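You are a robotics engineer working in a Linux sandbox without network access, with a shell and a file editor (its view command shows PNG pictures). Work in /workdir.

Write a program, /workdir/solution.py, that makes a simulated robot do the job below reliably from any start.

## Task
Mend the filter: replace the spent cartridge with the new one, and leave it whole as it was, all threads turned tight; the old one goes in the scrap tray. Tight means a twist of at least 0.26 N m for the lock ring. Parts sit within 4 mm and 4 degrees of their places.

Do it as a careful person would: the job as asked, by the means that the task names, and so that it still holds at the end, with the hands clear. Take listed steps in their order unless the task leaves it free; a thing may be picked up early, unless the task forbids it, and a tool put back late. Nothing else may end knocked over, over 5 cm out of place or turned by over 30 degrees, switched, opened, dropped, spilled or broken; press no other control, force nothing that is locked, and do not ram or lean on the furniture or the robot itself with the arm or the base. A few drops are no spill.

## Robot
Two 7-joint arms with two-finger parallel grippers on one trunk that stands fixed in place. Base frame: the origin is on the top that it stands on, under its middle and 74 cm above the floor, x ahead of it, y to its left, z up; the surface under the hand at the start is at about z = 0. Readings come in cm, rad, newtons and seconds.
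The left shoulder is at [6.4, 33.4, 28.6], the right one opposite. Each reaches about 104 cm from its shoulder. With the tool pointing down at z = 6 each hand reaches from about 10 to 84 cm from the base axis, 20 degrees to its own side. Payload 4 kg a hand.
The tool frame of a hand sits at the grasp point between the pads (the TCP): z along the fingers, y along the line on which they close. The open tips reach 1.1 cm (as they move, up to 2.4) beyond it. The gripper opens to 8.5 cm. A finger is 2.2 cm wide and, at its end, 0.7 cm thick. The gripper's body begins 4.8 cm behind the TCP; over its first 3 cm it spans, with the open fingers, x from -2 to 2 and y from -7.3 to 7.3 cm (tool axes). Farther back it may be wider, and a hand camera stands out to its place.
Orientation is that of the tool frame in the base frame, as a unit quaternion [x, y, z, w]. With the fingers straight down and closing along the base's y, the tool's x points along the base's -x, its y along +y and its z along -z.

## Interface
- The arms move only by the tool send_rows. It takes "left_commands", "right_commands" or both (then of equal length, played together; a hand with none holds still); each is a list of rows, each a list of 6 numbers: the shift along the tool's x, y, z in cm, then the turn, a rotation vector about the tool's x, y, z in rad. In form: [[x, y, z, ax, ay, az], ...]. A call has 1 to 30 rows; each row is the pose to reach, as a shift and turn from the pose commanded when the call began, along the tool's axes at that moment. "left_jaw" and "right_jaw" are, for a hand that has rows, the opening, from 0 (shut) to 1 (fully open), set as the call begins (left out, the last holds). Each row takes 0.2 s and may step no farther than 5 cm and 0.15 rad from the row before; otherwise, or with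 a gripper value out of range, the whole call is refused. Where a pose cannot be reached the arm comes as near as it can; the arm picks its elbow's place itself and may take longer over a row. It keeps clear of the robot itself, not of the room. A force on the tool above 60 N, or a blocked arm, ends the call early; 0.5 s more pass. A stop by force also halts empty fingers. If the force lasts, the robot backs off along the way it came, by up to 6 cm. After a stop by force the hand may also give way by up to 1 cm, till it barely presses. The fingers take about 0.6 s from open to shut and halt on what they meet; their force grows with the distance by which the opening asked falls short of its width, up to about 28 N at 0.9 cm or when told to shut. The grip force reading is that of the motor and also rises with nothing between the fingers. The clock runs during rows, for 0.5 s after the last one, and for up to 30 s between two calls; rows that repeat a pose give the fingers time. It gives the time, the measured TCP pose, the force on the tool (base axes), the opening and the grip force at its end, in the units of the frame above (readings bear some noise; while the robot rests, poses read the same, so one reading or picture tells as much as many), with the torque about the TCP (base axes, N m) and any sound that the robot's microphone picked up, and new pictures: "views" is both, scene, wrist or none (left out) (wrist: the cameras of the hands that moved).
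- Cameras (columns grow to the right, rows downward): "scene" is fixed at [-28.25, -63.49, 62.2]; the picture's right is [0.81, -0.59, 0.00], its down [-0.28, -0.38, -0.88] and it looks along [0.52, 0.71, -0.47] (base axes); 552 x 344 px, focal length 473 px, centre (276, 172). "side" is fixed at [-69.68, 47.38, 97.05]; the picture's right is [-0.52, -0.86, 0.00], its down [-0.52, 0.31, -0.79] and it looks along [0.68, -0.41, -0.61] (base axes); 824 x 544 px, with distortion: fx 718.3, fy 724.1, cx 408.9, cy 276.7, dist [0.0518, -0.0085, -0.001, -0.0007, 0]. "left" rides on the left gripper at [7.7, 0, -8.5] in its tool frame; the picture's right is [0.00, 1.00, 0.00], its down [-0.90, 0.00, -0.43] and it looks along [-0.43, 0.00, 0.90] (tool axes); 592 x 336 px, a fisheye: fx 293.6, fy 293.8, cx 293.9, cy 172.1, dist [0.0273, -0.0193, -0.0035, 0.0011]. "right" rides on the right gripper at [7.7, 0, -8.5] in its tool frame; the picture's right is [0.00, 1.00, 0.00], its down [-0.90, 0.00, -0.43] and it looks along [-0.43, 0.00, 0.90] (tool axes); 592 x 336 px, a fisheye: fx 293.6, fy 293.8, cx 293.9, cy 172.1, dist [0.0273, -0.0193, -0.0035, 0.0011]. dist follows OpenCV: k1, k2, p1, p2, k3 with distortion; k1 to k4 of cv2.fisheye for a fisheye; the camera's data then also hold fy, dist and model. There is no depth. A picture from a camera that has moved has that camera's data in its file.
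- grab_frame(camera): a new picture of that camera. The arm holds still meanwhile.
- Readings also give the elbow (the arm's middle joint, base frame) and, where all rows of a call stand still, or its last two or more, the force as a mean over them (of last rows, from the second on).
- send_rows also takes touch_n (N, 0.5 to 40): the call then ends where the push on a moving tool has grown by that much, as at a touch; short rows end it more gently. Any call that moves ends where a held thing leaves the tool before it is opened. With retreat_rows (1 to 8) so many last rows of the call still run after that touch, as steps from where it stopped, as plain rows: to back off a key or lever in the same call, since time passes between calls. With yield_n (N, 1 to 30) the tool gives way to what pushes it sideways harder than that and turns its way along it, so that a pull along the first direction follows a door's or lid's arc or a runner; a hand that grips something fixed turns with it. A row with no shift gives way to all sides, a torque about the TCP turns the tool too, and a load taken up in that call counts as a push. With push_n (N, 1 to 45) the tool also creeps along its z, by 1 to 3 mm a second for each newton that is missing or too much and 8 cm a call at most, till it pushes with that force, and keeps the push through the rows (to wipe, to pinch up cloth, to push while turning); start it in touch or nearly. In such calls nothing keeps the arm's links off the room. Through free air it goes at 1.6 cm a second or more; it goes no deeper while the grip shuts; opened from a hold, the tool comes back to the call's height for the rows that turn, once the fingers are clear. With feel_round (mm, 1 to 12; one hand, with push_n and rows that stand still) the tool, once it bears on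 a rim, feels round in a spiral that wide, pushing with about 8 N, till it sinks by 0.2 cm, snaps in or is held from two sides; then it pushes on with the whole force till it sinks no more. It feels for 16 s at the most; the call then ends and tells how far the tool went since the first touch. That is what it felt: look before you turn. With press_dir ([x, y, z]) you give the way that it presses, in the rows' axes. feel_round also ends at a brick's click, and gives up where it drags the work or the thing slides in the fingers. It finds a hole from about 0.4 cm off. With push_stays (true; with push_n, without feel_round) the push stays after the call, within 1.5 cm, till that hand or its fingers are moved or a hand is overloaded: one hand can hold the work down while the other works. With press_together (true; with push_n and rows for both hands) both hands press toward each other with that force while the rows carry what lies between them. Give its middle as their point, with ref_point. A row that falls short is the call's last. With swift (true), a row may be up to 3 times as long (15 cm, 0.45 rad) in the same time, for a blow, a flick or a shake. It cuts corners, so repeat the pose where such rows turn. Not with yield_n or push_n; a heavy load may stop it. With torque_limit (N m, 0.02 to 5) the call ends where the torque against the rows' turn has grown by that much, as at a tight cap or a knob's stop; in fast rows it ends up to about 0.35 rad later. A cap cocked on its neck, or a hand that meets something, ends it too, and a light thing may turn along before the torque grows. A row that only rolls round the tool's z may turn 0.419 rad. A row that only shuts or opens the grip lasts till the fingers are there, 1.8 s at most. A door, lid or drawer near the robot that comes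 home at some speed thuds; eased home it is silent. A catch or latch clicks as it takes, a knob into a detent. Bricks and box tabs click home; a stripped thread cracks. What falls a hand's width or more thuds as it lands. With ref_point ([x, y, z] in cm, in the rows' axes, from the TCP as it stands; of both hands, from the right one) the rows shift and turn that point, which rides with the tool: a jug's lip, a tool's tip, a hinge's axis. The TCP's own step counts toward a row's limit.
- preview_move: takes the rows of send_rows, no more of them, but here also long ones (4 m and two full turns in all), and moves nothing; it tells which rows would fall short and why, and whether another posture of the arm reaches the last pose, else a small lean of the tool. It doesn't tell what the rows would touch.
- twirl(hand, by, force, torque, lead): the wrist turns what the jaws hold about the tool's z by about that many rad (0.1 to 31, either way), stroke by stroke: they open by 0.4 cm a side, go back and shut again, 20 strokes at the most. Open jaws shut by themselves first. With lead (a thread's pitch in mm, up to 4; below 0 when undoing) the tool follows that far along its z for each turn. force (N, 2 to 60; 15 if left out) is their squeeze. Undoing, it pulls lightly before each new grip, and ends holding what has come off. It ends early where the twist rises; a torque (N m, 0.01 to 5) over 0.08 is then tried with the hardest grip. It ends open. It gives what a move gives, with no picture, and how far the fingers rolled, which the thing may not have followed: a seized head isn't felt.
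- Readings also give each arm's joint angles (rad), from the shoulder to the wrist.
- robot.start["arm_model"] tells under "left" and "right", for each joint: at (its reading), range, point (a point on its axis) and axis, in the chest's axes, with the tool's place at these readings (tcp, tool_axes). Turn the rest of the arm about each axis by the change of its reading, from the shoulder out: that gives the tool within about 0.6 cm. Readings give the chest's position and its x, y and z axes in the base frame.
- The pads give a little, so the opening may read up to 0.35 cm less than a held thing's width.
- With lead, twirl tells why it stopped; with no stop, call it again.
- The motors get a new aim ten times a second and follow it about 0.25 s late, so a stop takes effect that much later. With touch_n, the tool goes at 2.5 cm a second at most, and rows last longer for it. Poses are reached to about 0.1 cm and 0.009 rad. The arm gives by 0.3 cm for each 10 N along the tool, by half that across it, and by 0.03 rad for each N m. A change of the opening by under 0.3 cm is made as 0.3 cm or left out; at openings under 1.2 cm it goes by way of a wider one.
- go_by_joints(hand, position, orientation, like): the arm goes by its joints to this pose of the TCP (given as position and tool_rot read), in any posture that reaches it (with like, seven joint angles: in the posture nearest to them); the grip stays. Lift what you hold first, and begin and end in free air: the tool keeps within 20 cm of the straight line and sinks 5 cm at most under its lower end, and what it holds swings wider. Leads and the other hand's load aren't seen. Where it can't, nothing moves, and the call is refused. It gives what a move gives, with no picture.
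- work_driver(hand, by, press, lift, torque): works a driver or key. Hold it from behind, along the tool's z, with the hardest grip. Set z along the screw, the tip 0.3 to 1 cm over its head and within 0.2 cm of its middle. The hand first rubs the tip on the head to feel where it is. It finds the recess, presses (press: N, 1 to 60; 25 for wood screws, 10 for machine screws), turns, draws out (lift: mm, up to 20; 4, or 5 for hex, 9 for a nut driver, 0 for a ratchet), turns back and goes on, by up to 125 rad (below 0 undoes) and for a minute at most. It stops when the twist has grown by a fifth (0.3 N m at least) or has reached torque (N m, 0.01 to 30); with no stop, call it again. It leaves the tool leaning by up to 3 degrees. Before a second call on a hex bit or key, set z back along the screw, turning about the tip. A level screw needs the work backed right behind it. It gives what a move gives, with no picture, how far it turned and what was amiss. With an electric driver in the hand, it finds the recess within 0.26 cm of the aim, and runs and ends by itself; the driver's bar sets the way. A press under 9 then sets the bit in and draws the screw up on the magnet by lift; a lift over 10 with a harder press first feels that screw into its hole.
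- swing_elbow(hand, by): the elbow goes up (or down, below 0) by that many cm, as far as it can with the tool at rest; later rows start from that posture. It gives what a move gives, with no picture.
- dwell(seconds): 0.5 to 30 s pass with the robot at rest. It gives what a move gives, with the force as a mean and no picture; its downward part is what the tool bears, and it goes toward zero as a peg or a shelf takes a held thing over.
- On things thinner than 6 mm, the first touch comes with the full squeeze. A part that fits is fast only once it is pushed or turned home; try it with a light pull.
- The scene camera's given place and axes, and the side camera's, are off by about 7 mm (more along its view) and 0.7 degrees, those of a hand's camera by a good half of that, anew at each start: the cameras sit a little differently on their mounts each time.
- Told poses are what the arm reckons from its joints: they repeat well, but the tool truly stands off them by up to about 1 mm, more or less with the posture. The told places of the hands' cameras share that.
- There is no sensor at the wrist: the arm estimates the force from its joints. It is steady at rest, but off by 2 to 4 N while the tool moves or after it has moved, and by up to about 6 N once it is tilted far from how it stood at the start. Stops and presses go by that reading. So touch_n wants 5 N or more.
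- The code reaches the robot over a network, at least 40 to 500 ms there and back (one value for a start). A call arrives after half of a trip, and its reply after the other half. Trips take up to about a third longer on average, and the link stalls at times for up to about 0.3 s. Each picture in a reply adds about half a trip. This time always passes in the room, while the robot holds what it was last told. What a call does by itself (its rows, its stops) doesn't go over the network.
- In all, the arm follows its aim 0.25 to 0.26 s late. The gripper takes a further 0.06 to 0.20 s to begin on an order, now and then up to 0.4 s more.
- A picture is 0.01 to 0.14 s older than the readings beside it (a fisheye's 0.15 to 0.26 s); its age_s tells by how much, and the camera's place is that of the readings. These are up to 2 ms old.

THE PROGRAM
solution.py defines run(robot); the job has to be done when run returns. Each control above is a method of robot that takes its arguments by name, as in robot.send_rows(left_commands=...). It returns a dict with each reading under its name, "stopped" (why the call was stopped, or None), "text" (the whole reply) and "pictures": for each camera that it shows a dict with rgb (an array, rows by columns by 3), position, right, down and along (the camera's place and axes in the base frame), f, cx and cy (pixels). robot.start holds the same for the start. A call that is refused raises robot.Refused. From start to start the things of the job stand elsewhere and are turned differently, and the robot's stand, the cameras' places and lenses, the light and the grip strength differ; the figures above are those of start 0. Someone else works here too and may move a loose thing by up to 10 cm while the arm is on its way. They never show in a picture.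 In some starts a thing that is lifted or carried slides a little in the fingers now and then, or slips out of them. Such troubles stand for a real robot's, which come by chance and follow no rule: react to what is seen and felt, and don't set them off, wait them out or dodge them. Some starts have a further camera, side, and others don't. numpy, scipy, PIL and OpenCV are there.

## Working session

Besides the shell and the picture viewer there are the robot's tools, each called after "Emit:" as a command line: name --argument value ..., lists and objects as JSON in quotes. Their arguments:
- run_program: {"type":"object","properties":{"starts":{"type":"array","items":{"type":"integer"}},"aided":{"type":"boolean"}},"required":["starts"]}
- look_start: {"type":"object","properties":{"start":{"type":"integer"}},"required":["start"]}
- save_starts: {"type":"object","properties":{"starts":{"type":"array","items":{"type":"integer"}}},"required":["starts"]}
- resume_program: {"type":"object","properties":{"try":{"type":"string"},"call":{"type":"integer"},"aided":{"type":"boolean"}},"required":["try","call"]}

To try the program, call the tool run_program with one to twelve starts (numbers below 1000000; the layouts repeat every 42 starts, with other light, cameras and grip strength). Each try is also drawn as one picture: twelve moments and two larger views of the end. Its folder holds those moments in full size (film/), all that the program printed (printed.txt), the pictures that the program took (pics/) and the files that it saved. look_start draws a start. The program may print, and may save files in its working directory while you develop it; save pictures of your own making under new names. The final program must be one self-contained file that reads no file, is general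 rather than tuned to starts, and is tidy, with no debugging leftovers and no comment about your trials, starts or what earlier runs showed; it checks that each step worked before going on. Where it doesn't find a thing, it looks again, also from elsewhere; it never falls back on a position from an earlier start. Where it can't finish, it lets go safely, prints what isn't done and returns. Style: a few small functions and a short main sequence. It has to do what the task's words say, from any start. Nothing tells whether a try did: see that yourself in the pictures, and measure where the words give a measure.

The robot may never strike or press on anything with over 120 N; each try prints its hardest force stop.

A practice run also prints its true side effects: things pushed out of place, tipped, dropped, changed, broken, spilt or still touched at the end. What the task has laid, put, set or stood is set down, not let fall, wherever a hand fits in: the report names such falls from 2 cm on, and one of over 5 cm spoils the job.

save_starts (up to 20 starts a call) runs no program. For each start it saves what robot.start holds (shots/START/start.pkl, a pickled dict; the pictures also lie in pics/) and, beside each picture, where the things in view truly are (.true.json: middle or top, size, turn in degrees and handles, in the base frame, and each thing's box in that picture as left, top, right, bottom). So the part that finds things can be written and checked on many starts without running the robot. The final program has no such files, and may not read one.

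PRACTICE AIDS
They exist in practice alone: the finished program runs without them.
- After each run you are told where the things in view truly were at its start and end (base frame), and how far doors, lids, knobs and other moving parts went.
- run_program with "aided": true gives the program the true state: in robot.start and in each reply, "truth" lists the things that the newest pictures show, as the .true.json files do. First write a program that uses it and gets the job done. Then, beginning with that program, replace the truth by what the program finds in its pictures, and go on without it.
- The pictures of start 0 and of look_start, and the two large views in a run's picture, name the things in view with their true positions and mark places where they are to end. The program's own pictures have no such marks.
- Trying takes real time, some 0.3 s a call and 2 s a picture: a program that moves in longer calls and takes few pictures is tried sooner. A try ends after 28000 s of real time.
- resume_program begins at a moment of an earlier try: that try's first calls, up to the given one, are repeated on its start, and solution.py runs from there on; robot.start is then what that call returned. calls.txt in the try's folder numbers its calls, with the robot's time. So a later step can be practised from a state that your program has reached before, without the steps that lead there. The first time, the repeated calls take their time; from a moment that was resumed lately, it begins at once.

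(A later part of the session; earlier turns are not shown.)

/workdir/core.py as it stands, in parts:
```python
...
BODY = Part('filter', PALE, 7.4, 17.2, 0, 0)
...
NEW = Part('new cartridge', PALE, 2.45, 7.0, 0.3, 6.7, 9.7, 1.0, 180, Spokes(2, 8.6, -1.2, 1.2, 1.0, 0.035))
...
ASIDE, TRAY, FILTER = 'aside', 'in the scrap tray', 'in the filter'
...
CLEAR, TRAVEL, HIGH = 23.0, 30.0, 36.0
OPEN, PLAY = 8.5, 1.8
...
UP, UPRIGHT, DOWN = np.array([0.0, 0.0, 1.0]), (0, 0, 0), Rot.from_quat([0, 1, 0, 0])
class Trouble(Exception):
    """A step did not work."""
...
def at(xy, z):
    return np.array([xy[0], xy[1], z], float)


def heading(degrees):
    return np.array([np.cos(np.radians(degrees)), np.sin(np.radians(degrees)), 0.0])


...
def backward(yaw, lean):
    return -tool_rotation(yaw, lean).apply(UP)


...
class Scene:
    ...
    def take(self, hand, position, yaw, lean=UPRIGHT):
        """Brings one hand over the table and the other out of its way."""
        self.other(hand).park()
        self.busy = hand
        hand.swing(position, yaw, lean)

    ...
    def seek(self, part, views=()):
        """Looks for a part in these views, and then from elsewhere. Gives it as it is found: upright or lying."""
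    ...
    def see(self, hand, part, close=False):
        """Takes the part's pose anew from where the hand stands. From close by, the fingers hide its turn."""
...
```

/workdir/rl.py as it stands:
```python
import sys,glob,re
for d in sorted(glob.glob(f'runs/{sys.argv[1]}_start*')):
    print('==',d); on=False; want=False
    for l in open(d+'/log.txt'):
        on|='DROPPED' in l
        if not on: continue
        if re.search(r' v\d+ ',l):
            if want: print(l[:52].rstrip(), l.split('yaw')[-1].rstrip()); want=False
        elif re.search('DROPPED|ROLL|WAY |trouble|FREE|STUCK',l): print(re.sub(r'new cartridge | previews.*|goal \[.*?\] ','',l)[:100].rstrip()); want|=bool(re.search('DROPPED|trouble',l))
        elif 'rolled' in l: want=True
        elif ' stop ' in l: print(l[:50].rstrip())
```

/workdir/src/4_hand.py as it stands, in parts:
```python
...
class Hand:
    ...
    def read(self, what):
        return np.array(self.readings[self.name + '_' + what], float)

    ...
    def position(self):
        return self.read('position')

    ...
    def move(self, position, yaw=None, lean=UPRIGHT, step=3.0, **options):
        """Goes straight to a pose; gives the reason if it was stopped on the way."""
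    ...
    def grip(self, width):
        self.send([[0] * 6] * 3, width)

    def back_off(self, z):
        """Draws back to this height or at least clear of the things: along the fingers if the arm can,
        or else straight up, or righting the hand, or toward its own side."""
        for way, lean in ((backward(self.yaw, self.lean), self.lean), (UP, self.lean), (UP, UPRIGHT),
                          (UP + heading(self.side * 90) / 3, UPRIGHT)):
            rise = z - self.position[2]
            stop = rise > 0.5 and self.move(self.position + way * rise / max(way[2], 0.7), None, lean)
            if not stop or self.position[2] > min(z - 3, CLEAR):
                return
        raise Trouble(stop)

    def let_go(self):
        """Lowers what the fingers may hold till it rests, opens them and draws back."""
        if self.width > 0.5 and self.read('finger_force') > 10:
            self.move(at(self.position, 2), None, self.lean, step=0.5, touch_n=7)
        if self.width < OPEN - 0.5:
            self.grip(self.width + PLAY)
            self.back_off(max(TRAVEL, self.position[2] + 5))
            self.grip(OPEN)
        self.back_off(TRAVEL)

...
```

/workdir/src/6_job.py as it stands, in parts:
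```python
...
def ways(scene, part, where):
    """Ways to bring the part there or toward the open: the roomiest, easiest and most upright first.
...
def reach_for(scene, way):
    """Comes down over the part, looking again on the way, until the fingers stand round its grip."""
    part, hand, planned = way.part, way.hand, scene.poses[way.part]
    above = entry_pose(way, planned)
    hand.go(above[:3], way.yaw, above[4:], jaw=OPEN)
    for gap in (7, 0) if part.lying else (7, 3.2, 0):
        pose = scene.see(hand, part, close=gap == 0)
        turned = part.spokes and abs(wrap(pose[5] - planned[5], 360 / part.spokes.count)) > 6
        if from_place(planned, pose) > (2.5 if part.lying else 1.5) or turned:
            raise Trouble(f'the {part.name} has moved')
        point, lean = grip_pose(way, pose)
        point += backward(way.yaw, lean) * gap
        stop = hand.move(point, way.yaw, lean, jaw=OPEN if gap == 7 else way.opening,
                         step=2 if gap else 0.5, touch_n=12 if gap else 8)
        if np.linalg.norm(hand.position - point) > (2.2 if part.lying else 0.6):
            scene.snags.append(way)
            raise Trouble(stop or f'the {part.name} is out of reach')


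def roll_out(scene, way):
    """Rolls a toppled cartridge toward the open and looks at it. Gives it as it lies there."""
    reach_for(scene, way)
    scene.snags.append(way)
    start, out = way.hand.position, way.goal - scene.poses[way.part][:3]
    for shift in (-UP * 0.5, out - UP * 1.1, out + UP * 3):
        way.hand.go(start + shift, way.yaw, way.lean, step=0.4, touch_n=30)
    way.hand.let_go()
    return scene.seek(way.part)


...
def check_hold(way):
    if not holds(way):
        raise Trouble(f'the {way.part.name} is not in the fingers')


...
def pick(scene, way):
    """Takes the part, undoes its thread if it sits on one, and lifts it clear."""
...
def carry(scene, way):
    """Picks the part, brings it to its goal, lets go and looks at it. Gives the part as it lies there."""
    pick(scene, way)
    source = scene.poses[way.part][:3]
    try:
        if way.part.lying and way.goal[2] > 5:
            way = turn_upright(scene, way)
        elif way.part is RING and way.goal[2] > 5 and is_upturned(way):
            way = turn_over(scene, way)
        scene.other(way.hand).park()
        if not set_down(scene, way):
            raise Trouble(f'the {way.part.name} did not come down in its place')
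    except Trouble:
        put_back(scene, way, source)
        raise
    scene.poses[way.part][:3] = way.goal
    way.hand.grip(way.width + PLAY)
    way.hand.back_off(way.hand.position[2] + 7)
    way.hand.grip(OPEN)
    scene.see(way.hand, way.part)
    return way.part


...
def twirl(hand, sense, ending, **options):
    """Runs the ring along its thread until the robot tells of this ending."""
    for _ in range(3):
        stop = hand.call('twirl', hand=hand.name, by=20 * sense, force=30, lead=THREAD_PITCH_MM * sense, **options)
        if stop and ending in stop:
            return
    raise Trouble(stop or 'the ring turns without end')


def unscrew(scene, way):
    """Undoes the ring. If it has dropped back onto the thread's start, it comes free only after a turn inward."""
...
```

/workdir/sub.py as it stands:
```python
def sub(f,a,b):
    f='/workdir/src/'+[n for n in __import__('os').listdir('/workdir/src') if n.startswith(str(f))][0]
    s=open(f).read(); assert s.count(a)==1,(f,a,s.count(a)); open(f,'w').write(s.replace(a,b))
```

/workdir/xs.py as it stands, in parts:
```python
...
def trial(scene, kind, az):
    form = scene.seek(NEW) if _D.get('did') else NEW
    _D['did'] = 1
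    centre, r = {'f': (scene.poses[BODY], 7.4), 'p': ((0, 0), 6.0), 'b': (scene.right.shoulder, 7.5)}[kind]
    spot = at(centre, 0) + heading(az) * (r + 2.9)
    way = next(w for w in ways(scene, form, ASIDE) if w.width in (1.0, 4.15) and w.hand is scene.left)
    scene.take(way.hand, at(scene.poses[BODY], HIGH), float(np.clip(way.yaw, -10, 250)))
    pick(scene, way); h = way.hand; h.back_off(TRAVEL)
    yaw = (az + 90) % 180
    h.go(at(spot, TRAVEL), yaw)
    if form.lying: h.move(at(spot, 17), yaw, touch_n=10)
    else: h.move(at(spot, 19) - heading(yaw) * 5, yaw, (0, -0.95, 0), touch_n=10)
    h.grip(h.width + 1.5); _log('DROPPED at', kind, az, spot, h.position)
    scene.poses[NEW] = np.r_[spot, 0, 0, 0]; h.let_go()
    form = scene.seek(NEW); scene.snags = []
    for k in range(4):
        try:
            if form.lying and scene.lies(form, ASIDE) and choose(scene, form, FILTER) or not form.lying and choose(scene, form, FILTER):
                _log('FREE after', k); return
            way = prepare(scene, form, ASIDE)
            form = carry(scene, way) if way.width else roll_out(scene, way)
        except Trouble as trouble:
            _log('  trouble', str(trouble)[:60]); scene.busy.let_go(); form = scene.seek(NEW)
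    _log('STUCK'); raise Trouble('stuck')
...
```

```bash
cd /workdir && python - <<'E'
from sub import sub
s=open('src/4_hand.py').read()
a=s.index('    def back_off'); b=s.index('    def let_go')
s=s[:a]+'''    def back_off(self, z):
        """Draws back to this height or at least clear of the things: a short way along the fingers, and then up.
        Where the arm cannot, it rights the hand and makes toward its own side."""
        if np.linalg.norm(self.lean) > 0.05 and z > self.position[2] + 0.5:
            self.move(self.position + backward(self.yaw, self.lean) * min(z - self.position[2] + 2, 7), None, self.lean)
        for way, lean in ((UP, self.lean), (UP, UPRIGHT), (UP + heading(self.side * 90) / 3, UPRIGHT)):
            rise = z - self.position[2]
            stop = rise > 0.5 and self.move(self.position + way * rise, None, lean)
            if not stop or self.position[2] > min(z - 3, CLEAR):
                return
        raise Trouble(stop)

'''+s[b:]
open('src/4_hand.py','w').write(s)
sub(6,'''        pose = scene.see(hand, part, close=gap == 0)
''','''        pose = scene.see(hand, part, close=gap == 0) if gap or way.width else scene.poses[part]
''')
sub(6,'''    way.hand.let_go()
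    return scene.seek(way.part)
''','''    way.hand.grip(OPEN)
    return scene.seek(way.part)
''')
sub(6,"out + UP * 3):","out + UP * 6):")
s=open('xs.py').read()
s=s.replace("""    way = next(w for w in ways(scene, form, ASIDE) if w.width in (1.0, 4.15) and w.hand is scene.left)
    scene.take(way.hand, at(scene.poses[BODY], HIGH), float(np.clip(way.yaw, -10, 250)))
    pick(scene, way); h = way.hand; h.back_off(TRAVEL)
""","""    for _ in range(3):
        try:
            way = next(w for w in ways(scene, form, ASIDE) if w.width in (1.0, 4.15) and w.hand is scene.left)
            scene.take(way.hand, at(scene.poses[BODY], HIGH), float(np.clip(way.yaw, -10, 250)))
            pick(scene, way); h = way.hand; h.back_off(TRAVEL); check_hold(way); break
        except Trouble:
            scene.busy.let_go(); form = scene.seek(NEW)
""")
open('xs.py','w').write(s)
E
./mk.sh xs.py; sed -n '/^def reach_for/,/^def holds/p' src/6_job.py
```

```text
def reach_for(scene, way):
    """Comes down over the part, looking again on the way, until the fingers stand round its grip."""
    part, hand, planned = way.part, way.hand, scene.poses[way.part]
    above = entry_pose(way, planned)
    hand.go(above[:3], way.yaw, above[4:], jaw=OPEN)
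    for gap in (7, 0) if part.lying else (7, 3.2, 0):
        pose = scene.see(hand, part, close=gap == 0) if gap or way.width else scene.poses[part]
        turned = part.spokes and abs(wrap(pose[5] - planned[5], 360 / part.spokes.count)) > 6
        if from_place(planned, pose) > (2.5 if part.lying else 1.5) or turned:
            raise Trouble(f'the {part.name} has moved')
        point, lean = grip_pose(way, pose)
        point += backward(way.yaw, lean) * gap
        stop = hand.move(point, way.yaw, lean, jaw=OPEN if gap == 7 else way.opening,
                         step=2 if gap else 0.5, touch_n=12 if gap else 8)
        if np.linalg.norm(hand.position - point) > (2.2 if part.lying else 0.6):
            scene.snags.append(way)
            raise Trouble(stop or f'the {part.name} is out of reach')


def roll_out(scene, way):
    """Rolls a toppled cartridge toward the open and looks at it. Gives it as it lies there."""
    reach_for(scene, way)
    scene.snags.append(way)
    start, out = way.hand.position, way.goal - scene.poses[way.part][:3]
    for shift in (-UP * 0.5, out - UP * 1.1, out + UP * 6):
        way.hand.go(start + shift, way.yaw, way.lean, step=0.4, touch_n=30)
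    way.hand.grip(OPEN)
    return scene.seek(way.part)


def holds(way):
```

Emit:
run_program --starts '[1,2,3,10,11,18]' --aided true

```text
start 1: the program ran to its end; ended at 283 s after 115 calls; force stops 0; side effects: none; picture: runs/078_start1/film.png
truly, at the start (base frame, cm): new cartridge middle [5.4, -11.5, 4.3], turned -36.0 degrees; grit sieve middle [16.5, 3.0, 16.6], turned -90.0 degrees; filter lid middle [16.5, 3.0, 18.9], turned -90.0 degrees; scrap top [16.5, 19.5, 0.4], turned -90.0 degrees; leaflet middle [39.4, -12.1, 13.3], turned -83.0 degrees; water filter middle [15.0, 3.0, 8.6], turned -90.0 degrees; scrap tray middle [16.5, 19.5, 1.3], turned -90.0 degrees; strainer basket middle [25.0, 44.5, 3.7], turned -90.0 degrees
truly, at the end (base frame, cm): new cartridge middle [22.4, -10.6, 2.2], turned 81.0 degrees; grit sieve middle [16.5, 3.0, 16.6], turned -90.0 degrees; filter lid middle [16.5, 3.0, 18.9], turned -90.0 degrees; spent cartridge middle [16.5, 3.0, 11.0], turned -90.0 degrees; scrap top [16.5, 19.5, 0.4], turned -90.0 degrees; juice bottle middle [31.5, -46.5, 6.4], turned -90.0 degrees; leaflet middle [47.9, 57.0, 13.3], turned -90.0 degrees; juice bottle middle [31.5, -55.0, 6.4], turned -90.0 degrees; juice bottle middle [23.5, -46.5, 6.4], turned -90.0 degrees; juice bottle middle [23.5, -55.0, 6.4], turned -90.0 degrees; pusher middle [28.0, 56.0, 4.5], turned -90.0 degrees; strainer basket middle [25.0, 44.5, 3.7], turned -90.0 degrees; juice bottle middle [15.5, -46.5, 6.4], turned -90.0 degrees; juice bottle middle [15.5, -55.0, 6.4], turned -90.0 degrees
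The filter is mended.

start 2: the program ran to its end; ended at 503 s after 172 calls; force stops 0; side effects: none; picture: runs/078_start2/film.png
truly, at the start (base frame, cm): new cartridge middle [18.5, -11.5, 4.3], turned -39.0 degrees; grit sieve middle [21.5, 3.0, 16.6], turned -90.0 degrees; filter lid middle [21.5, 3.0, 18.9], turned -90.0 degrees; scrap top [21.5, 19.5, 0.4], turned -90.0 degrees; leaflet middle [44.3, 1.8, 13.3], turned -81.0 degrees; water filter middle [20.0, 3.0, 8.6], turned -90.0 degrees; strainer basket middle [30.0, 44.5, 3.7], turned -90.0 degrees; leaflet middle [52.8, 57.0, 13.3], turned -90.0 degrees; pusher middle [33.0, 56.0, 4.5], turned -90.0 degrees
truly, at the end (base frame, cm): new cartridge middle [17.3, -9.0, 2.2], turned 101.0 degrees; grit sieve middle [21.7, 3.3, 16.8], turned -90.0 degrees; filter lid middle [21.6, 3.3, 19.1], turned -90.0 degrees; scrap top [21.5, 19.5, 0.4], turned -90.0 degrees; juice bottle middle [36.5, -46.5, 6.4], turned -90.0 degrees; juice bottle middle [28.5, -46.5, 6.4], turned -90.0 degrees; juice bottle middle [36.5, -55.0, 6.4], turned -90.0 degrees; juice bottle middle [28.5, -55.0, 6.4], turned -90.0 degrees; juice bottle middle [20.5, -46.5, 6.4], turned -90.0 degrees; pusher middle [33.0, 56.0, 4.5], turned -90.0 degrees; leaflet middle [52.8, 57.0, 13.3], turned -90.0 degrees; strainer basket middle [30.0, 44.5, 3.7], turned -90.0 degrees; juice bottle middle [20.5, -55.0, 6.4], turned -90.0 degrees
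The filter is mended.

start 3: the program ran to its end; ended at 307 s after 687 calls; force stops 0; side effects: none; picture: runs/078_start3/film.png
truly, at the start (base frame, cm): new cartridge middle [17.2, -18.8, 4.3], turned -69.0 degrees; grit sieve middle [21.5, 3.0, 16.6], turned -90.0 degrees; filter lid middle [21.5, 3.0, 18.9], turned -90.0 degrees; scrap top [21.5, 19.5, 0.4], turned -90.0 degrees; leaflet middle [47.1, -11.8, 13.3], turned -73.0 degrees; water filter middle [20.0, 3.0, 8.6], turned -90.0 degrees; scrap tray middle [21.5, 19.5, 1.3], turned -90.0 degrees; strainer basket middle [30.0, 44.5, 3.7], turned -90.0 degrees
truly, at the end (base frame, cm): new cartridge middle [-1.3, -7.1, 2.2], turned 97.0 degrees; grit sieve middle [21.5, 3.0, 16.6], turned -90.0 degrees; filter lid middle [21.5, 3.0, 18.9], turned -90.0 degrees; scrap top [21.5, 19.5, 0.4], turned -90.0 degrees; juice bottle middle [36.5, -46.5, 6.4], turned -90.0 degrees; juice bottle middle [28.5, -46.5, 6.4], turned -90.0 degrees; juice bottle middle [36.5, -55.0, 6.4], turned -90.0 degrees; juice bottle middle [28.5, -55.0, 6.4], turned -90.0 degrees; juice bottle middle [20.5, -46.5, 6.4], turned -90.0 degrees; pusher middle [33.0, 56.0, 4.5], turned -90.0 degrees; strainer basket middle [30.0, 44.5, 3.7], turned -90.0 degrees; leaflet middle [52.9, 57.0, 13.3], turned -90.0 degrees; juice bottle middle [20.5, -55.0, 6.4], turned -90.0 degrees
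Stopped: stuck. Not done: trial; trial

start 10: the program ran to its end; ended at 281 s after 109 calls; force stops 0; side effects: none; picture: runs/078_start10/film.png
truly, at the start (base frame, cm): new cartridge middle [22.4, -17.8, 4.3], turned 60.0 degrees; grit sieve middle [21.5, 3.0, 16.6], turned -90.0 degrees; filter lid middle [21.5, 3.0, 18.9], turned -90.0 degrees; scrap top [21.5, 19.5, 0.4], turned -90.0 degrees; leaflet middle [48.9, -12.7, 13.3], turned -80.0 degrees; water filter middle [20.0, 3.0, 8.6], turned -90.0 degrees; scrap tray middle [21.5, 19.5, 1.3], turned -90.0 degrees; strainer basket middle [30.0, 44.5, 3.7], turned -90.0 degrees
truly, at the end (base frame, cm): new cartridge middle [13.0, -5.6, 4.3], turned -21.0 degrees; grit sieve middle [21.6, 3.2, 16.6], turned -90.0 degrees; filter lid middle [21.6, 3.4, 18.9], turned -90.0 degrees; scrap top [21.5, 19.5, 0.4], turned -90.0 degrees; juice bottle middle [36.5, -46.5, 6.4], turned -90.0 degrees; juice bottle middle [28.5, -46.5, 6.4], turned -90.0 degrees; juice bottle middle [36.5, -55.0, 6.4], turned -90.0 degrees; juice bottle middle [28.5, -55.0, 6.4], turned -90.0 degrees; juice bottle middle [20.5, -46.5, 6.4], turned -90.0 degrees; pusher middle [33.0, 56.0, 4.5], turned -90.0 degrees; leaflet middle [52.9, 57.0, 13.3], turned -90.0 degrees; strainer basket middle [30.0, 44.5, 3.7], turned -90.0 degrees; juice bottle middle [20.5, -55.0, 6.4], turned -90.0 degrees
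The filter is mended.

start 11: the program ran to its end; ended at 320 s after 118 calls; force stops 0; side effects: none; picture: runs/078_start11/film.png
truly, at the start (base frame, cm): new cartridge middle [12.8, -10.3, 4.3], turned 25.0 degrees; grit sieve middle [16.5, 3.0, 16.6], turned -90.0 degrees; filter lid middle [16.5, 3.0, 18.9], turned -90.0 degrees; scrap top [16.5, 19.5, 0.4], turned -90.0 degrees; leaflet middle [42.4, 3.8, 13.3], turned -90.0 degrees; water filter middle [15.0, 3.0, 8.6], turned -90.0 degrees
truly, at the end (base frame, cm): new cartridge middle [16.4, -6.4, 2.2], turned -90.0 degrees; grit sieve middle [16.5, 3.1, 16.6], turned -90.0 degrees; filter lid middle [16.5, 3.2, 18.9], turned -90.0 degrees; scrap top [16.5, 19.5, 0.4], turned -90.0 degrees; juice bottle middle [31.5, -46.5, 6.4], turned -90.0 degrees; juice bottle middle [31.5, -55.0, 6.4], turned -90.0 degrees; leaflet middle [47.9, 57.0, 13.3], turned -90.0 degrees; juice bottle middle [23.5, -46.5, 6.4], turned -90.0 degrees; juice bottle middle [23.5, -55.0, 6.4], turned -90.0 degrees; pusher middle [28.0, 56.0, 4.5], turned -90.0 degrees; strainer basket middle [25.0, 44.5, 3.7], turned -90.0 degrees; juice bottle middle [15.5, -46.5, 6.4], turned -90.0 degrees; juice bottle middle [15.5, -55.0, 6.4], turned -90.0 degrees
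Stopped: stuck. Not done: trial; trial

start 18: the program ran to its end; ended at 269 s after 94 calls; force stops 0; side effects: none; picture: runs/078_start18/film.png
truly, at the start (base frame, cm): new cartridge middle [14.9, -11.9, 4.3], turned 58.0 degrees; grit sieve middle [16.5, 3.0, 16.6], turned -90.0 degrees; filter lid middle [16.5, 3.0, 18.9], turned -90.0 degrees; scrap top [16.5, 19.5, 0.4], turned -90.0 degrees; leaflet middle [46.2, -13.7, 13.3], turned -94.0 degrees; water filter middle [15.0, 3.0, 8.6], turned -90.0 degrees; scrap tray middle [16.5, 19.5, 1.3], turned -90.0 degrees; strainer basket middle [25.0, 44.5, 3.7], turned -90.0 degrees
truly, at the end (base frame, cm): new cartridge middle [24.7, -5.9, 2.2], turned -101.0 degrees; grit sieve middle [16.5, 3.2, 16.6], turned -91.0 degrees; filter lid middle [16.5, 3.3, 18.9], turned -90.0 degrees; scrap top [16.5, 19.5, 0.4], turned -90.0 degrees; juice bottle middle [31.5, -46.5, 6.4], turned -90.0 degrees; leaflet middle [47.8, 57.0, 13.3], turned -90.0 degrees; juice bottle middle [31.5, -55.0, 6.4], turned -90.0 degrees; juice bottle middle [23.5, -46.5, 6.4], turned -90.0 degrees; juice bottle middle [23.5, -55.0, 6.4], turned -90.0 degrees; pusher middle [28.0, 56.0, 4.5], turned -90.0 degrees; strainer basket middle [25.0, 44.5, 3.7], turned -90.0 degrees; juice bottle middle [15.5, -46.5, 6.4], turned -90.0 degrees; juice bottle middle [15.5, -55.0, 6.4], turned -90.0 degrees
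The filter is mended.
```

```bash
cd /workdir && python rl.py 078
```

```text
== runs/078_start1
  90.4 DROPPED at f -90 [16.6  -7.23  0.  ] [12.51 -7.33 20.83]
 103.8   v016 new-lying [11.8  -7.23  0.  ] tilt 0 t  -172.0
 103.8 NOWAY in the filter 0
 108.4 ROLL aside left yaw 45 45 pitch 0.3,-0.3 w 0 room 0.8
 146.5 WAY in the filter left yaw 192.0 192.0 pitch 0 w 4.15 room 2.6
 146.5 FREE after 1
 193.5 DROPPED at p -80 [ 1.55 -8.76  0.  ] [ 1.53 -8.78 16.99]
 200.7   v022 new-lying [24.75 -5.76  0.  ] tilt 0 t  135.0
 200.7 NOWAY in the filter 0
 209.4 WAY aside left yaw 140.0 140.0 pitch -0.4,0 w 4.15 room -0.1
 224.8   stop send_rows left [24.44 -5.75  3.8 ] w
 246.6   stop send_rows left [ 22.03 -11.02   3.86
 279.0 WAY in the filter left yaw -40.0 -10.0 pitch 0.2,0.2 w 4.15 room 0.9
 279.0 FREE after 1
== runs/078_start10
 156.4 DROPPED at f -80 [23.37 -7.12  0.  ] [18.37 -8.02 19.04]
 173.0   v024 new-lying [15.37 -8.52  0.  ] tilt 0 t  -170.0
 214.1 WAY in the filter left yaw 192.0 192.0 pitch -0.2,0 w 4.15 room 0.7
 214.1 FREE after 0
 262.1   stop send_rows left [18.08 -6.64 19.57] w
 263.6 DROPPED at f -110 [18.06 -6.66  0.  ] [18.08 -6.67 19.67]
 272.4   v028 new [13.   -5.58  0.  ] tilt 0 turn 15  -21.0
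 276.0 WAY in the filter left yaw 67.0 90.0 pitch 0,-0.2 w 3.0 room -0.0
 276.0 FREE after 0
== runs/078_start11
  93.2 DROPPED at f -70 [19.96 -6.65  0.  ] [15.26 -8.34 19.  ]
 104.8   v016 new-lying [17.36 -7.65  0.  ] tilt 0 t  -6.0
 120.6 ROLL aside right yaw -135 -135 pitch -0.6,0 w 0 room 2.1
 135.4   stop send_rows right [16.79 -8.39  6.57]
 186.9 ROLL aside left yaw 45 45 pitch 0,-0.6 w 0 room 0.6
 201.6   stop send_rows left [16.9  -6.31  6.79] w
 223.9 WAY aside left yaw 4.0 4.0 pitch 0.4,-0.2 w 4.15 room -1.8
 236.8   stop send_rows left [15.35 -9.32  9.59] w
 236.8   trouble stopped in row 2 (left hand): the force on the tool changed
 252.3   v024 new-lying [16.36 -6.45  0.  ] tilt 0 t  -90.0
 281.4 WAY aside left yaw 184.0 184.0 pitch -0.4,0.2 w 4.15 room -1.9
 295.3   stop send_rows left [15.55 -8.7   7.54] w
 295.3   trouble stopped in row 7 (left hand): the force on the tool changed
 307.1   v027 new-lying [16.36 -6.65  0.  ] tilt 0 t  -90.0
 307.1 STUCK
== runs/078_start18
  95.4 DROPPED at f -100 [14.76 -7.14  0.  ] [19.78 -7.95 19.02]
 112.1   v016 new-lying [18.76 -8.14  0.  ] tilt 0 t  -120.0
 112.1 NOWAY in the filter 0
 140.4 ROLL aside left yaw 45 45 pitch 0.3,-0.3 w 0 room 0.8
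 184.4 WAY in the filter left yaw -24.0 -24.0 pitch 0 w 4.15 room 2.2
 184.4 FREE after 1
 242.0   stop send_rows left [18.32 -7.18 19.55] w
 243.4 DROPPED at f -80 [18.34 -7.14  0.  ] [18.33 -7.21 19.58]
 251.8   v022 new-lying [24.94 -5.74  0.  ] tilt 0 t  -101.0
 263.5 WAY in the filter right yaw -8.0 -8.0 pitch 0.4,0.2 w 4.15 room 1.0
 263.5 FREE after 0
== runs/078_start2
  91.0 DROPPED at f -120 [16.35 -5.85  0.  ] [20.64 -8.4  19.01]
 108.2   v016 new-lying [18.35 -7.05  0.  ] tilt 0 t  -32.0
 140.2 ROLL aside left yaw 45 45 pitch 0,-0.6 w 0 room 1.3
 155.3   stop send_rows left [18.96 -6.81  6.89] w
 213.3 WAY aside left yaw 140.0 140.0 pitch -0.4,-0.2 w 4.15 room -1.0
 229.3   stop send_rows left [18.73 -7.93  5.08] w
 229.3   trouble stopped in row 13 (left hand): the force on the tool changed
 260.1   v022 new-lying [18.95 -7.05  0.  ] tilt 0 t  44.0
 276.2 WAY aside left yaw -40.0 -10.0 pitch 0.4,0.2 w 4.15 room -1.0
 292.3   stop send_rows left [18.87 -7.99  4.84] w
 315.4   stop send_rows left [ 15.9  -11.02   4.82
 329.1 WAY in the filter left yaw -8.0 -8.0 pitch 0 w 4.15 room 0.3
 329.1 FREE after 3
 359.2   stop send_rows left [ 15.44 -10.32  13.45
 391.3   stop send_rows left [ 15.63 -10.3   13.54
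 420.6   stop send_rows left [ 15.37 -10.38  11.27
 440.6   stop send_rows left [26.69 -5.91 19.37] w
 442.3 DROPPED at f -60 [26.65 -5.85  0.  ] [26.72 -5.94 19.47]
 455.2   v034 new-lying [17.25 -8.85  0.  ] tilt 0 t  101.0
 492.5 WAY in the filter left yaw 192.0 192.0 pitch -0.2,0.2 w 4.15 room 0.7
 492.5 FREE after 0
== runs/078_start3
  94.2 DROPPED at p -70 [ 3.04 -8.36  0.  ] [-1.07 -9.93 20.24]
 105.8   v017 new-lying [ 0.04 -9.56  0.  ] tilt 0 t  -160.0
 112.6 ROLL aside left yaw 75 75 pitch 0.3,-0.3 w 0 room -0.5
 168.1 NOWAY aside 100
 186.2 NOWAY aside 100
 186.2   trouble no hand can take the new cartridge
 199.8   v020 new-lying [-1.16 -7.16  0.  ] tilt 0 t  97.0
 210.1 NOWAY aside 100
 227.9 NOWAY aside 100
 227.9   trouble no hand can take the new cartridge
 243.4   v021 new-lying [-1.16 -7.16  0.  ] tilt 0 t  97.0
 257.4 NOWAY aside 100
 275.1 NOWAY aside 100
 275.1   trouble no hand can take the new cartridge
 294.6   v022 new-lying [-1.16 -7.16  0.  ] tilt 0 t  97.0
 294.6 STUCK
```

```bash
cd /workdir && wc -l src/*.py && cat src/1_head.py src/2_*.py
```

```text
  120 src/1_head.py
  246 src/2_vision.py
   64 src/3_plan.py
  149 src/4_hand.py
  133 src/5_scene.py
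  449 src/6_job.py
   91 src/9_debug.py
 1252 total
"""Replaces the cartridge of a water filter.

The lid, the sieve and the lock ring are laid aside, the spent cartridge goes into the scrap tray,
the new one goes in, and the filter is put together again with its ring turned tight.
All things are found with the hands' cameras. Lengths are in cm, yaws and turns in degrees, leans in rad.
"""
import contextlib
import functools
import itertools
from collections import namedtuple

import cv2
import numpy as np
from scipy import ndimage
from scipy.optimize import least_squares
from scipy.signal import fftconvolve
from scipy.spatial.transform import Rotation as Rot


class Part(namedtuple('Part', 'name colour radius edge wall seat grip width period spokes band', defaults=[None] * 5)):
    """A round part; it is the same part whether upright or lying. Heights count from its underside.

    edge, wall: top and depth of its widest outline.    seat: height of its underside in the filter.
    grip, width: height of the TCP and width held.      period: turns that make no odds.
    spokes: the marks that show its turn.               band: the colour by which it is known when lying.
    """

    @property
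    def lying(self):
        return self.band is not None

    def __eq__(self, other):
        return self.name == other.name

    def __hash__(self):
        return hash(self.name)


Colour = namedtuple('Colour', 'warm red spread')
Spokes = namedtuple('Spokes', 'count height start end beside contrast')
Way = namedtuple('Way', 'part hand yaw lean width opening goal end_yaw offset', defaults=[0])

PALE, BLUE, BROWN = Colour(-0.4, -0.03, 0.2), Colour(-1.1, 0.04, 0.5), Colour(0.21, -0.16, 0.16)
CYAN, DRAB = Colour(-1.25, -0.4, 0.37), Colour(0.0, -0.07, 0.12)
BODY = Part('filter', PALE, 7.4, 17.2, 0, 0)
LID = Part('lid', PALE, 7.42, 1.0, 0, 16.9, 4.3, 2.95, 360)
SIEVE = Part('sieve', PALE, 7.4, 2.0, 0.3, 15.6, 3.1, 1.76, 360, Spokes(6, 0.3, 1.8, 5.0, 0.4, 0.01))
RING = Part('lock ring', BLUE, 3.0, 1.8, 0, 12.4, 2.2, 5.9, 30)
NEW = Part('new cartridge', PALE, 2.45, 7.0, 0.3, 6.7, 9.7, 1.0, 180, Spokes(2, 8.6, -1.2, 1.2, 1.0, 0.035))
SPENT = NEW._replace(name='spent cartridge', colour=BROWN, period=30)
TOPPLED = {part: Part(part.name, part.colour, 4.5, 4.4, 0, 13.2, 2.3, 4.15, 30, band=band)
           for part, band in ((NEW, CYAN), (SPENT, DRAB))}
KNOB_TOP, TAB_LENGTH, CARTRIDGE_MIDDLE = 4.0, 3.0, 4.3
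INNER_FLOOR, TRAY_FLOOR, TRAY_RIM = 12.1, 0.4, 2.5
THREAD_LENGTH, THREAD_PITCH_MM, TIGHT_NM = 0.45, 3, 0.26

ASIDE, TRAY, FILTER = 'aside', 'in the scrap tray', 'in the filter'
AHEAD, MEETING = np.array([20.0, 0.0, 36.0]), np.array([30.0, 0.0, 50.0])
CLEAR, TRAVEL, HIGH = 23.0, 30.0, 36.0
OPEN, PLAY = 8.5, 1.8
SHUT_TIP = [(x, y, 2.4) for x in (1.1, -1.1) for y in (0.7, -0.7)]
UP, UPRIGHT, DOWN = np.array([0.0, 0.0, 1.0]), (0, 0, 0), Rot.from_quat([0, 1, 0, 0])


class Trouble(Exception):
    """A step did not work."""


# ---------------------------------------------------------------- geometry

def at(xy, z):
    return np.array([xy[0], xy[1], z], float)


def heading(degrees):
    return np.array([np.cos(np.radians(degrees)), np.sin(np.radians(degrees)), 0.0])


def wrap(angle, period=360.0):
    return (angle + period / 2) % period - period / 2


def from_place(xy, points):
    return np.hypot(points[..., 0] - xy[0], points[..., 1] - xy[1])


def level(centre, half, cell, z):
    """A square grid of points in a level plane."""
    steps = np.arange(-half, half + cell / 2, cell)
    x, y = np.meshgrid(centre[0] + steps, centre[1] + steps, indexing='ij')
    return np.stack([x, y, np.full_like(x, z)], -1)


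def about_vertical(degrees):
    return Rot.from_euler('z', degrees, degrees=True)


def tilt(pose):
    """A pose holds the middle of a part's underside, the two components of its lean, and its turn."""
    return Rot.from_rotvec([pose[3], pose[4], 0])


def lean_of(axis):
    """The rotation vector that takes the vertical to this axis."""
    side = np.cross(UP, axis)
    return side * np.arctan2(np.linalg.norm(side), axis[2]) / max(np.linalg.norm(side), 1e-9)


def tool_rotation(yaw, lean):
    """Fingers down, leant by a rotation vector, then turned by yaw about the vertical."""
    return about_vertical(yaw) * Rot.from_rotvec(lean) * DOWN


def backward(yaw, lean):
    return -tool_rotation(yaw, lean).apply(UP)


def grip_height(part, lean):
    """A leaning hand grips higher, so that its lower fingertip stays clear."""
    return part.grip + 2 * abs(lean[0]) + 0.7 * abs(lean[1])


# ---------------------------------------------------------------- seeing

TONES = np.array([[1 / 3, 1, 1], [1 / 3, 0, -2], [1 / 3, -1, 1]])


class View:
    """A picture of a hand's fisheye camera as tones: the logarithms of brightness, warmth (red over blue)
    and redness (red and blue over green), each counted from that of the wooden table."""

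    def __init__(self, picture, mount, wood=None):
        self.picture = picture
        self.focal = np.array([picture['f'], picture.get('fy', picture['f'])])
        self.middle = np.array([picture['cx'], picture['cy']])
        self.set_mount(mount)
        smooth = cv2.GaussianBlur(picture['rgb'].astype(np.float32), (0, 0), 0.8)
        self.tones = (np.log(smooth + 8) @ TONES).astype(np.float32)
        if wood is None:
            below = self.sample(level(self.eye, 16, 0.5, 0)).reshape(-1, 3)
            wood = np.median(below[below[:, 1] > np.nanmedian(below[:, 1]) - 0.1], 0)
        self.wood = wood
        self.tones -= wood

    def set_mount(self, mount):
        """Corrects the camera's told place by a shift and a turn along its own axes."""
        told = np.array([self.picture[k] for k in ('right', 'down', 'along')]).T
        self.axes = told @ Rot.from_rotvec(mount[3:]).as_matrix()
        self.eye = self.picture['position'] + told @ mount[:3]

    def bend(self, angle):
        return angle * (1 + sum(k * angle ** (2 * i + 2) for i, k in enumerate(self.picture['dist'])))

    def pixels(self, points):
        local = (points - self.eye) @ self.axes
        radius = np.maximum(np.linalg.norm(local[..., :2], axis=-1), 1e-9)
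        angle = np.arctan2(radius, local[..., 2])
        bent = np.where(angle < 1.3, self.bend(angle), 9.0)
        return local[..., :2] * (bent / radius)[..., None] * self.focal + self.middle

    def rays(self, pixels):
        flat = (pixels - self.middle) / self.focal
        bent = np.maximum(np.linalg.norm(flat, axis=-1), 1e-9)
        angles = np.linspace(0, 1.3, 400)
        angle = np.interp(bent, self.bend(angles), angles)
        local = np.concatenate([flat * (np.sin(angle) / bent)[..., None], np.cos(angle)[..., None]], -1)
        return local @ self.axes.T

    def sample(self, points):
        """The tones at a 2-d array of points; NaN outside of the picture."""
        return cv2.remap(self.tones, self.pixels(points).astype(np.float32), None, cv2.INTER_LINEAR,
                         borderValue=(np.nan,) * 3)


def likeness(tone, colour):
    """From 0 to 1: how near the tones are to a colour, whatever the light on it."""
    light, warm, red = np.moveaxis(tone, -1, 0)
    distance = np.hypot((warm - colour.warm) / colour.spread, (red - colour.red) / 0.13)
    return np.nan_to_num(np.exp(-distance ** 2)) * (light > -0.9)


def is_wood(tone):
    light, warm, red = np.moveaxis(tone, -1, 0)
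    return (light > -0.9) & (warm > -0.24) & (warm < 0.18) & (np.abs(red) < 0.15)


def is_red(tone):
    return (tone[..., 2] > 0.3) & (tone[..., 1] > 0)


def outline(part, pose, eye):
    """Points on a part's round outline as seen from the eye, with their outward and onward directions."""
    axis, outward = tilt(pose).apply(UP), tilt(pose).apply([heading(a) for a in range(0, 360, 4)])
    top = pose[:3] + axis * part.edge + outward * part.radius
    wall_shows = ((eye - top) * outward).sum(1) > 0
    return top - np.outer(wall_shows, axis) * part.wall, outward, np.cross(axis, outward)


def edges(view, part, pose, span):
    """The pixels where the picture has an edge near the outline, and which of them can be trusted."""
    points, outward, _ = outline(part, pose, view.eye)
    steps, pitch = np.linspace(-span - 0.3, span + 0.3, 71, retstep=True)
    tone = view.sample(points[:, None] + outward[:, None] * steps[:, None])
    blur = max(0.04, span / 10) / pitch
    shades = np.exp(tone @ np.linalg.inv(TONES))
    slope = ndimage.gaussian_filter1d(shades / shades.mean(1, keepdims=True), blur, 1, 1, mode='nearest')
    size = np.nan_to_num(np.linalg.norm(slope, axis=-1)) * blur * 2.5
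    like = likeness(tone, part.colour)
    inside, outside = (np.roll(like, int(way * max(0.2, span / 5) / pitch), 1) for way in (1, -1))
    merit = np.tanh(2 * size) * (0.1 + inside) * (1.5 - outside) * np.exp(-(steps / span) ** 2 / 2)
    peaks = (size > np.roll(size, 1, 1)) & (size >= np.roll(size, -1, 1)) & (np.abs(steps) <= span)
    rows, best = np.arange(len(points)), np.argmax(merit * peaks, 1)
    before, peak, after = (size[rows, best + i] for i in (-1, 0, 1))
    shift = (after - before) / np.maximum(2 * (2 * peak - before - after), 1e-6)
    found = points + outward * (steps[best] + np.clip(shift, -1, 1) * pitch)[:, None]
    return view.pixels(found), peaks[rows, best] & (peak > 0.05) & (inside[rows, best] > 0.15)


def misses(view, part, pose, pixels):
    """By how much the lines of sight through these pixels miss the outline."""
    points, _, onward = outline(part, pose, view.eye)
    normal = np.cross(view.rays(pixels), onward)
    return ((points - view.eye) * normal).sum(1) / np.linalg.norm(normal, axis=1)


def fit(views, part, guess, doubt, spans=(0.5, 0.25, 0.15)):
    """The place and lean that fit the outline best, and the share of the outline that was seen there.
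    Entries of the guess and its doubt beyond the fifth are a correction of the camera's mount."""
    guess, doubt = np.array(guess, float), np.array(doubt, float)
    state = np.zeros(len(guess))

    def errors(state):
        values = guess + state * doubt
        for view in views if len(values) > 5 else ():
            view.set_mount(values[5:])
        gaps = [misses(view, part, values, pixels)[good] for view, (pixels, good) in zip(views, seen)]
        scaled = np.concatenate(gaps) / (span / 6)
        return np.r_[np.sign(scaled) * np.sqrt(np.log1p(scaled ** 2)), state]

    for span in spans:
        seen = [edges(view, part, guess + state * doubt, span) for view in views]
        state = least_squares(errors, state, max_nfev=12).x
        left = errors(state)[:-len(state)]
    return guess + state * doubt, (np.abs(left) < 1.5).sum() / (90 * len(views))


def edge_flow(tone):
    """A complex number for each cell: up to 1 in size on an edge, at twice the angle of the edge's normal."""
    slope = np.nan_to_num(sum(ndimage.gaussian_filter(tone, (1, 1, 0), order) * unit
                              for order, unit in (((1, 0, 0), 1), ((0, 1, 0), 1j))))
    return (slope ** 2).sum(-1) / ((np.abs(slope) ** 2).sum(-1) + 0.03 ** 2)


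def mean_under(image, mask, normal=0):
    """The mean of an image under a mask laid at each cell; of an edge flow, its share along this normal."""
    return fftconvolve(image, (mask * np.exp(-2j * normal))[::-1, ::-1] / mask.sum(), 'same').real


def search(view, part, near, half, z):
    """How well and where the picture shows the part about this place, with its underside at this height."""
    cell = 0.15 if part.radius < 5 else 0.25
    grid = level(near, half + part.radius + 1, cell, z + part.edge)
    tone = view.sample(grid)
    around = level((0, 0), cell * round((part.radius + 1) / cell), cell, 0) @ [1, 1j, 0]
    rim = np.exp(-((np.abs(around) - part.radius) / cell) ** 2)
    face = (np.abs(around) < part.radius) & (np.abs(around) > part.radius * 0.65)
    score = np.maximum(mean_under(edge_flow(tone), rim, np.angle(around)), 0)
    score *= mean_under(likeness(tone, part.colour), face) * (from_place(near, grid) < half)
    best = np.unravel_index(np.argmax(score), score.shape)
    return score[best], np.r_[grid[best][:2], z, 0, 0]


def search_toppled(view, part, near, half, z):
    """A cartridge on its side shows two straight flanks, and its band between two stretches of its own colour."""
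    grid, around = level(near, half + 5, 0.2, z + part.grip), level((0, 0), 4.4, 0.2, 0)
    flow, top = edge_flow(view.sample(grid)), view.sample(grid + UP * 1.7)
    coloured, banded = likeness(top, part.colour), likeness(top, part.band)
    found = []
    for turn in range(0, 360, 8):
        along, across = around @ heading(turn), np.abs(around @ heading(turn + 90))
        flanks = np.exp(-((across - 2.1 - 0.07 * along) / 0.3) ** 2) * (np.abs(along + 1) < 3)
        score = mean_under(flow, flanks, np.radians(turn + 90)).clip(0) * (from_place(near, grid) < half)
        for image, start, end in ((coloured, -3.6, 0), (banded, 0.5, 1.4), (coloured, 1.8, 2.6)):
            score *= np.sqrt(mean_under(image, (along > start) & (along < end) & (across < 1.2)).clip(0))
        best = np.unravel_index(np.argmax(score), score.shape)
        found.append((score[best], *at(grid[best], z), 0, 0, turn))
    score, *pose = max(found)
    return score, np.array(pose)


def unevenness(view, part, pose):
    """How the brightness varies across the border of a part's top, all round. An inner edge raises it."""
    circles = [tilt(pose).apply([heading(a) * radius + UP * part.edge for a in range(0, 360, 10)])
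               for radius in part.radius - np.linspace(0.25, 0.75, 6)]
    return np.ptp(view.sample(pose[:3] + circles)[..., 0], axis=0)


def is_empty_neck(view, pose):
    return abs(pose[2] - NEW.seat) < 4 and np.percentile(unevenness(view, NEW, pose), 65) > 0.11


def has_knob(view, part, pose):
    """Tells the lid, by its blue knob, from the sieve."""
    top = pose[:3] + tilt(pose).apply(UP) * (part.edge - LID.edge + KNOB_TOP)
    return np.median(view.sample(top + level((0, 0), 0.8, 0.4, 0))[..., 1]) < PALE.warm - 2 * PALE.spread


def turn_of(view, part, pose):
    """The direction of a part's tab or spokes, or NaN if the marks by which it is known don't show."""
    if part in (LID, SIEVE) and has_knob(view, part, pose) != (part is LID):
        return np.nan
    if part is NEW and is_empty_neck(view, pose):
        return np.nan
    if not part.spokes:
        return 0.0
    count, height, start, end, beside, contrast = part.spokes
    along, across = np.meshgrid(np.linspace(start, end, 12), np.linspace(-beside, beside, 19))
    patch = np.stack([along, across, np.full_like(along, height)], -1).reshape(-1, 3)
    points = np.array([(tilt(pose) * about_vertical(angle)).apply(patch) for angle in range(360)])
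    profile = view.sample(pose[:3] + points)[..., 0].reshape(360, 19, 12).mean(2)
    sharpness = np.sqrt(np.nan_to_num(np.diff(profile) ** 2) @ np.hanning(20)[1:-1]).reshape(count, -1).mean(0)
    sharpness = ndimage.gaussian_filter1d(sharpness, 6 / count, mode='wrap')
    return float(np.argmax(sharpness)) if sharpness.max() - np.median(sharpness) > contrast else np.nan


def settle(view, part, pose, z):
    """Takes a pose as level at this height, if it is so within what one picture can tell."""
    top = pose[:3] + tilt(pose).apply(UP) * part.edge
    sight = top - view.eye
    if tilt(pose).magnitude() > 0.4 / part.radius or abs(pose[2] - z) > 0.1 * np.linalg.norm(sight) / part.radius:
        return pose
    return np.r_[at(top + sight * (z + part.edge - top[2]) / sight[2], z), 0, 0]


def locate(view, part, near, half, z, least_score=0.25):
    """The part's pose, if the picture shows it about here with its underside at this height."""
    if part.lying:
        score, pose = search_toppled(view, part, near, half, z)
        return pose if score > 0.78 * least_score else None
    score, guess = search(view, part, near, half, z)
    if score < least_score:
        return None
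    flat, flat_share = fit([view], part, guess, (0.5, 0.5, 0, 0, 0))
    free, free_share = fit([view], part, guess, (0.5, 0.5, 1, 0.1, 0.1), (0.8, 0.5, 0.25, 0.15))
    if max(flat_share, free_share) < 0.45:
        return None
    pose = flat if flat_share > 0.75 * free_share or free[2] < -0.3 else settle(view, part, free, z)
    return np.r_[pose, turn_of(view, part, pose)]


def recognise(view, part, near, half, z):
    """The part's pose, if the picture clearly shows both its outline and its marks."""
    pose = locate(view, part, near, half, z, 0.45)
    return pose if pose is not None and np.isfinite(pose[5]) and abs(pose[2] - z) < 3 else None


def locate_tray(view, near):
    """The middle of the red tray's floor, or None."""
    grid = level(near, 24, 0.25, TRAY_RIM)
    labels, count = ndimage.label(ndimage.binary_opening(is_red(view.sample(grid)), np.ones((3, 3))))
    found = []
    for label in range(1, count + 1):
        middle, sides, _ = cv2.minAreaRect(grid[labels == label][:, :2].astype(np.float32))
        if 10 < min(sides) < 13.5 and 12 < max(sides) < 15.5:
            found.append(at(middle, TRAY_FLOOR))
    return min(found, key=lambda place: from_place(near, place), default=None)
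```

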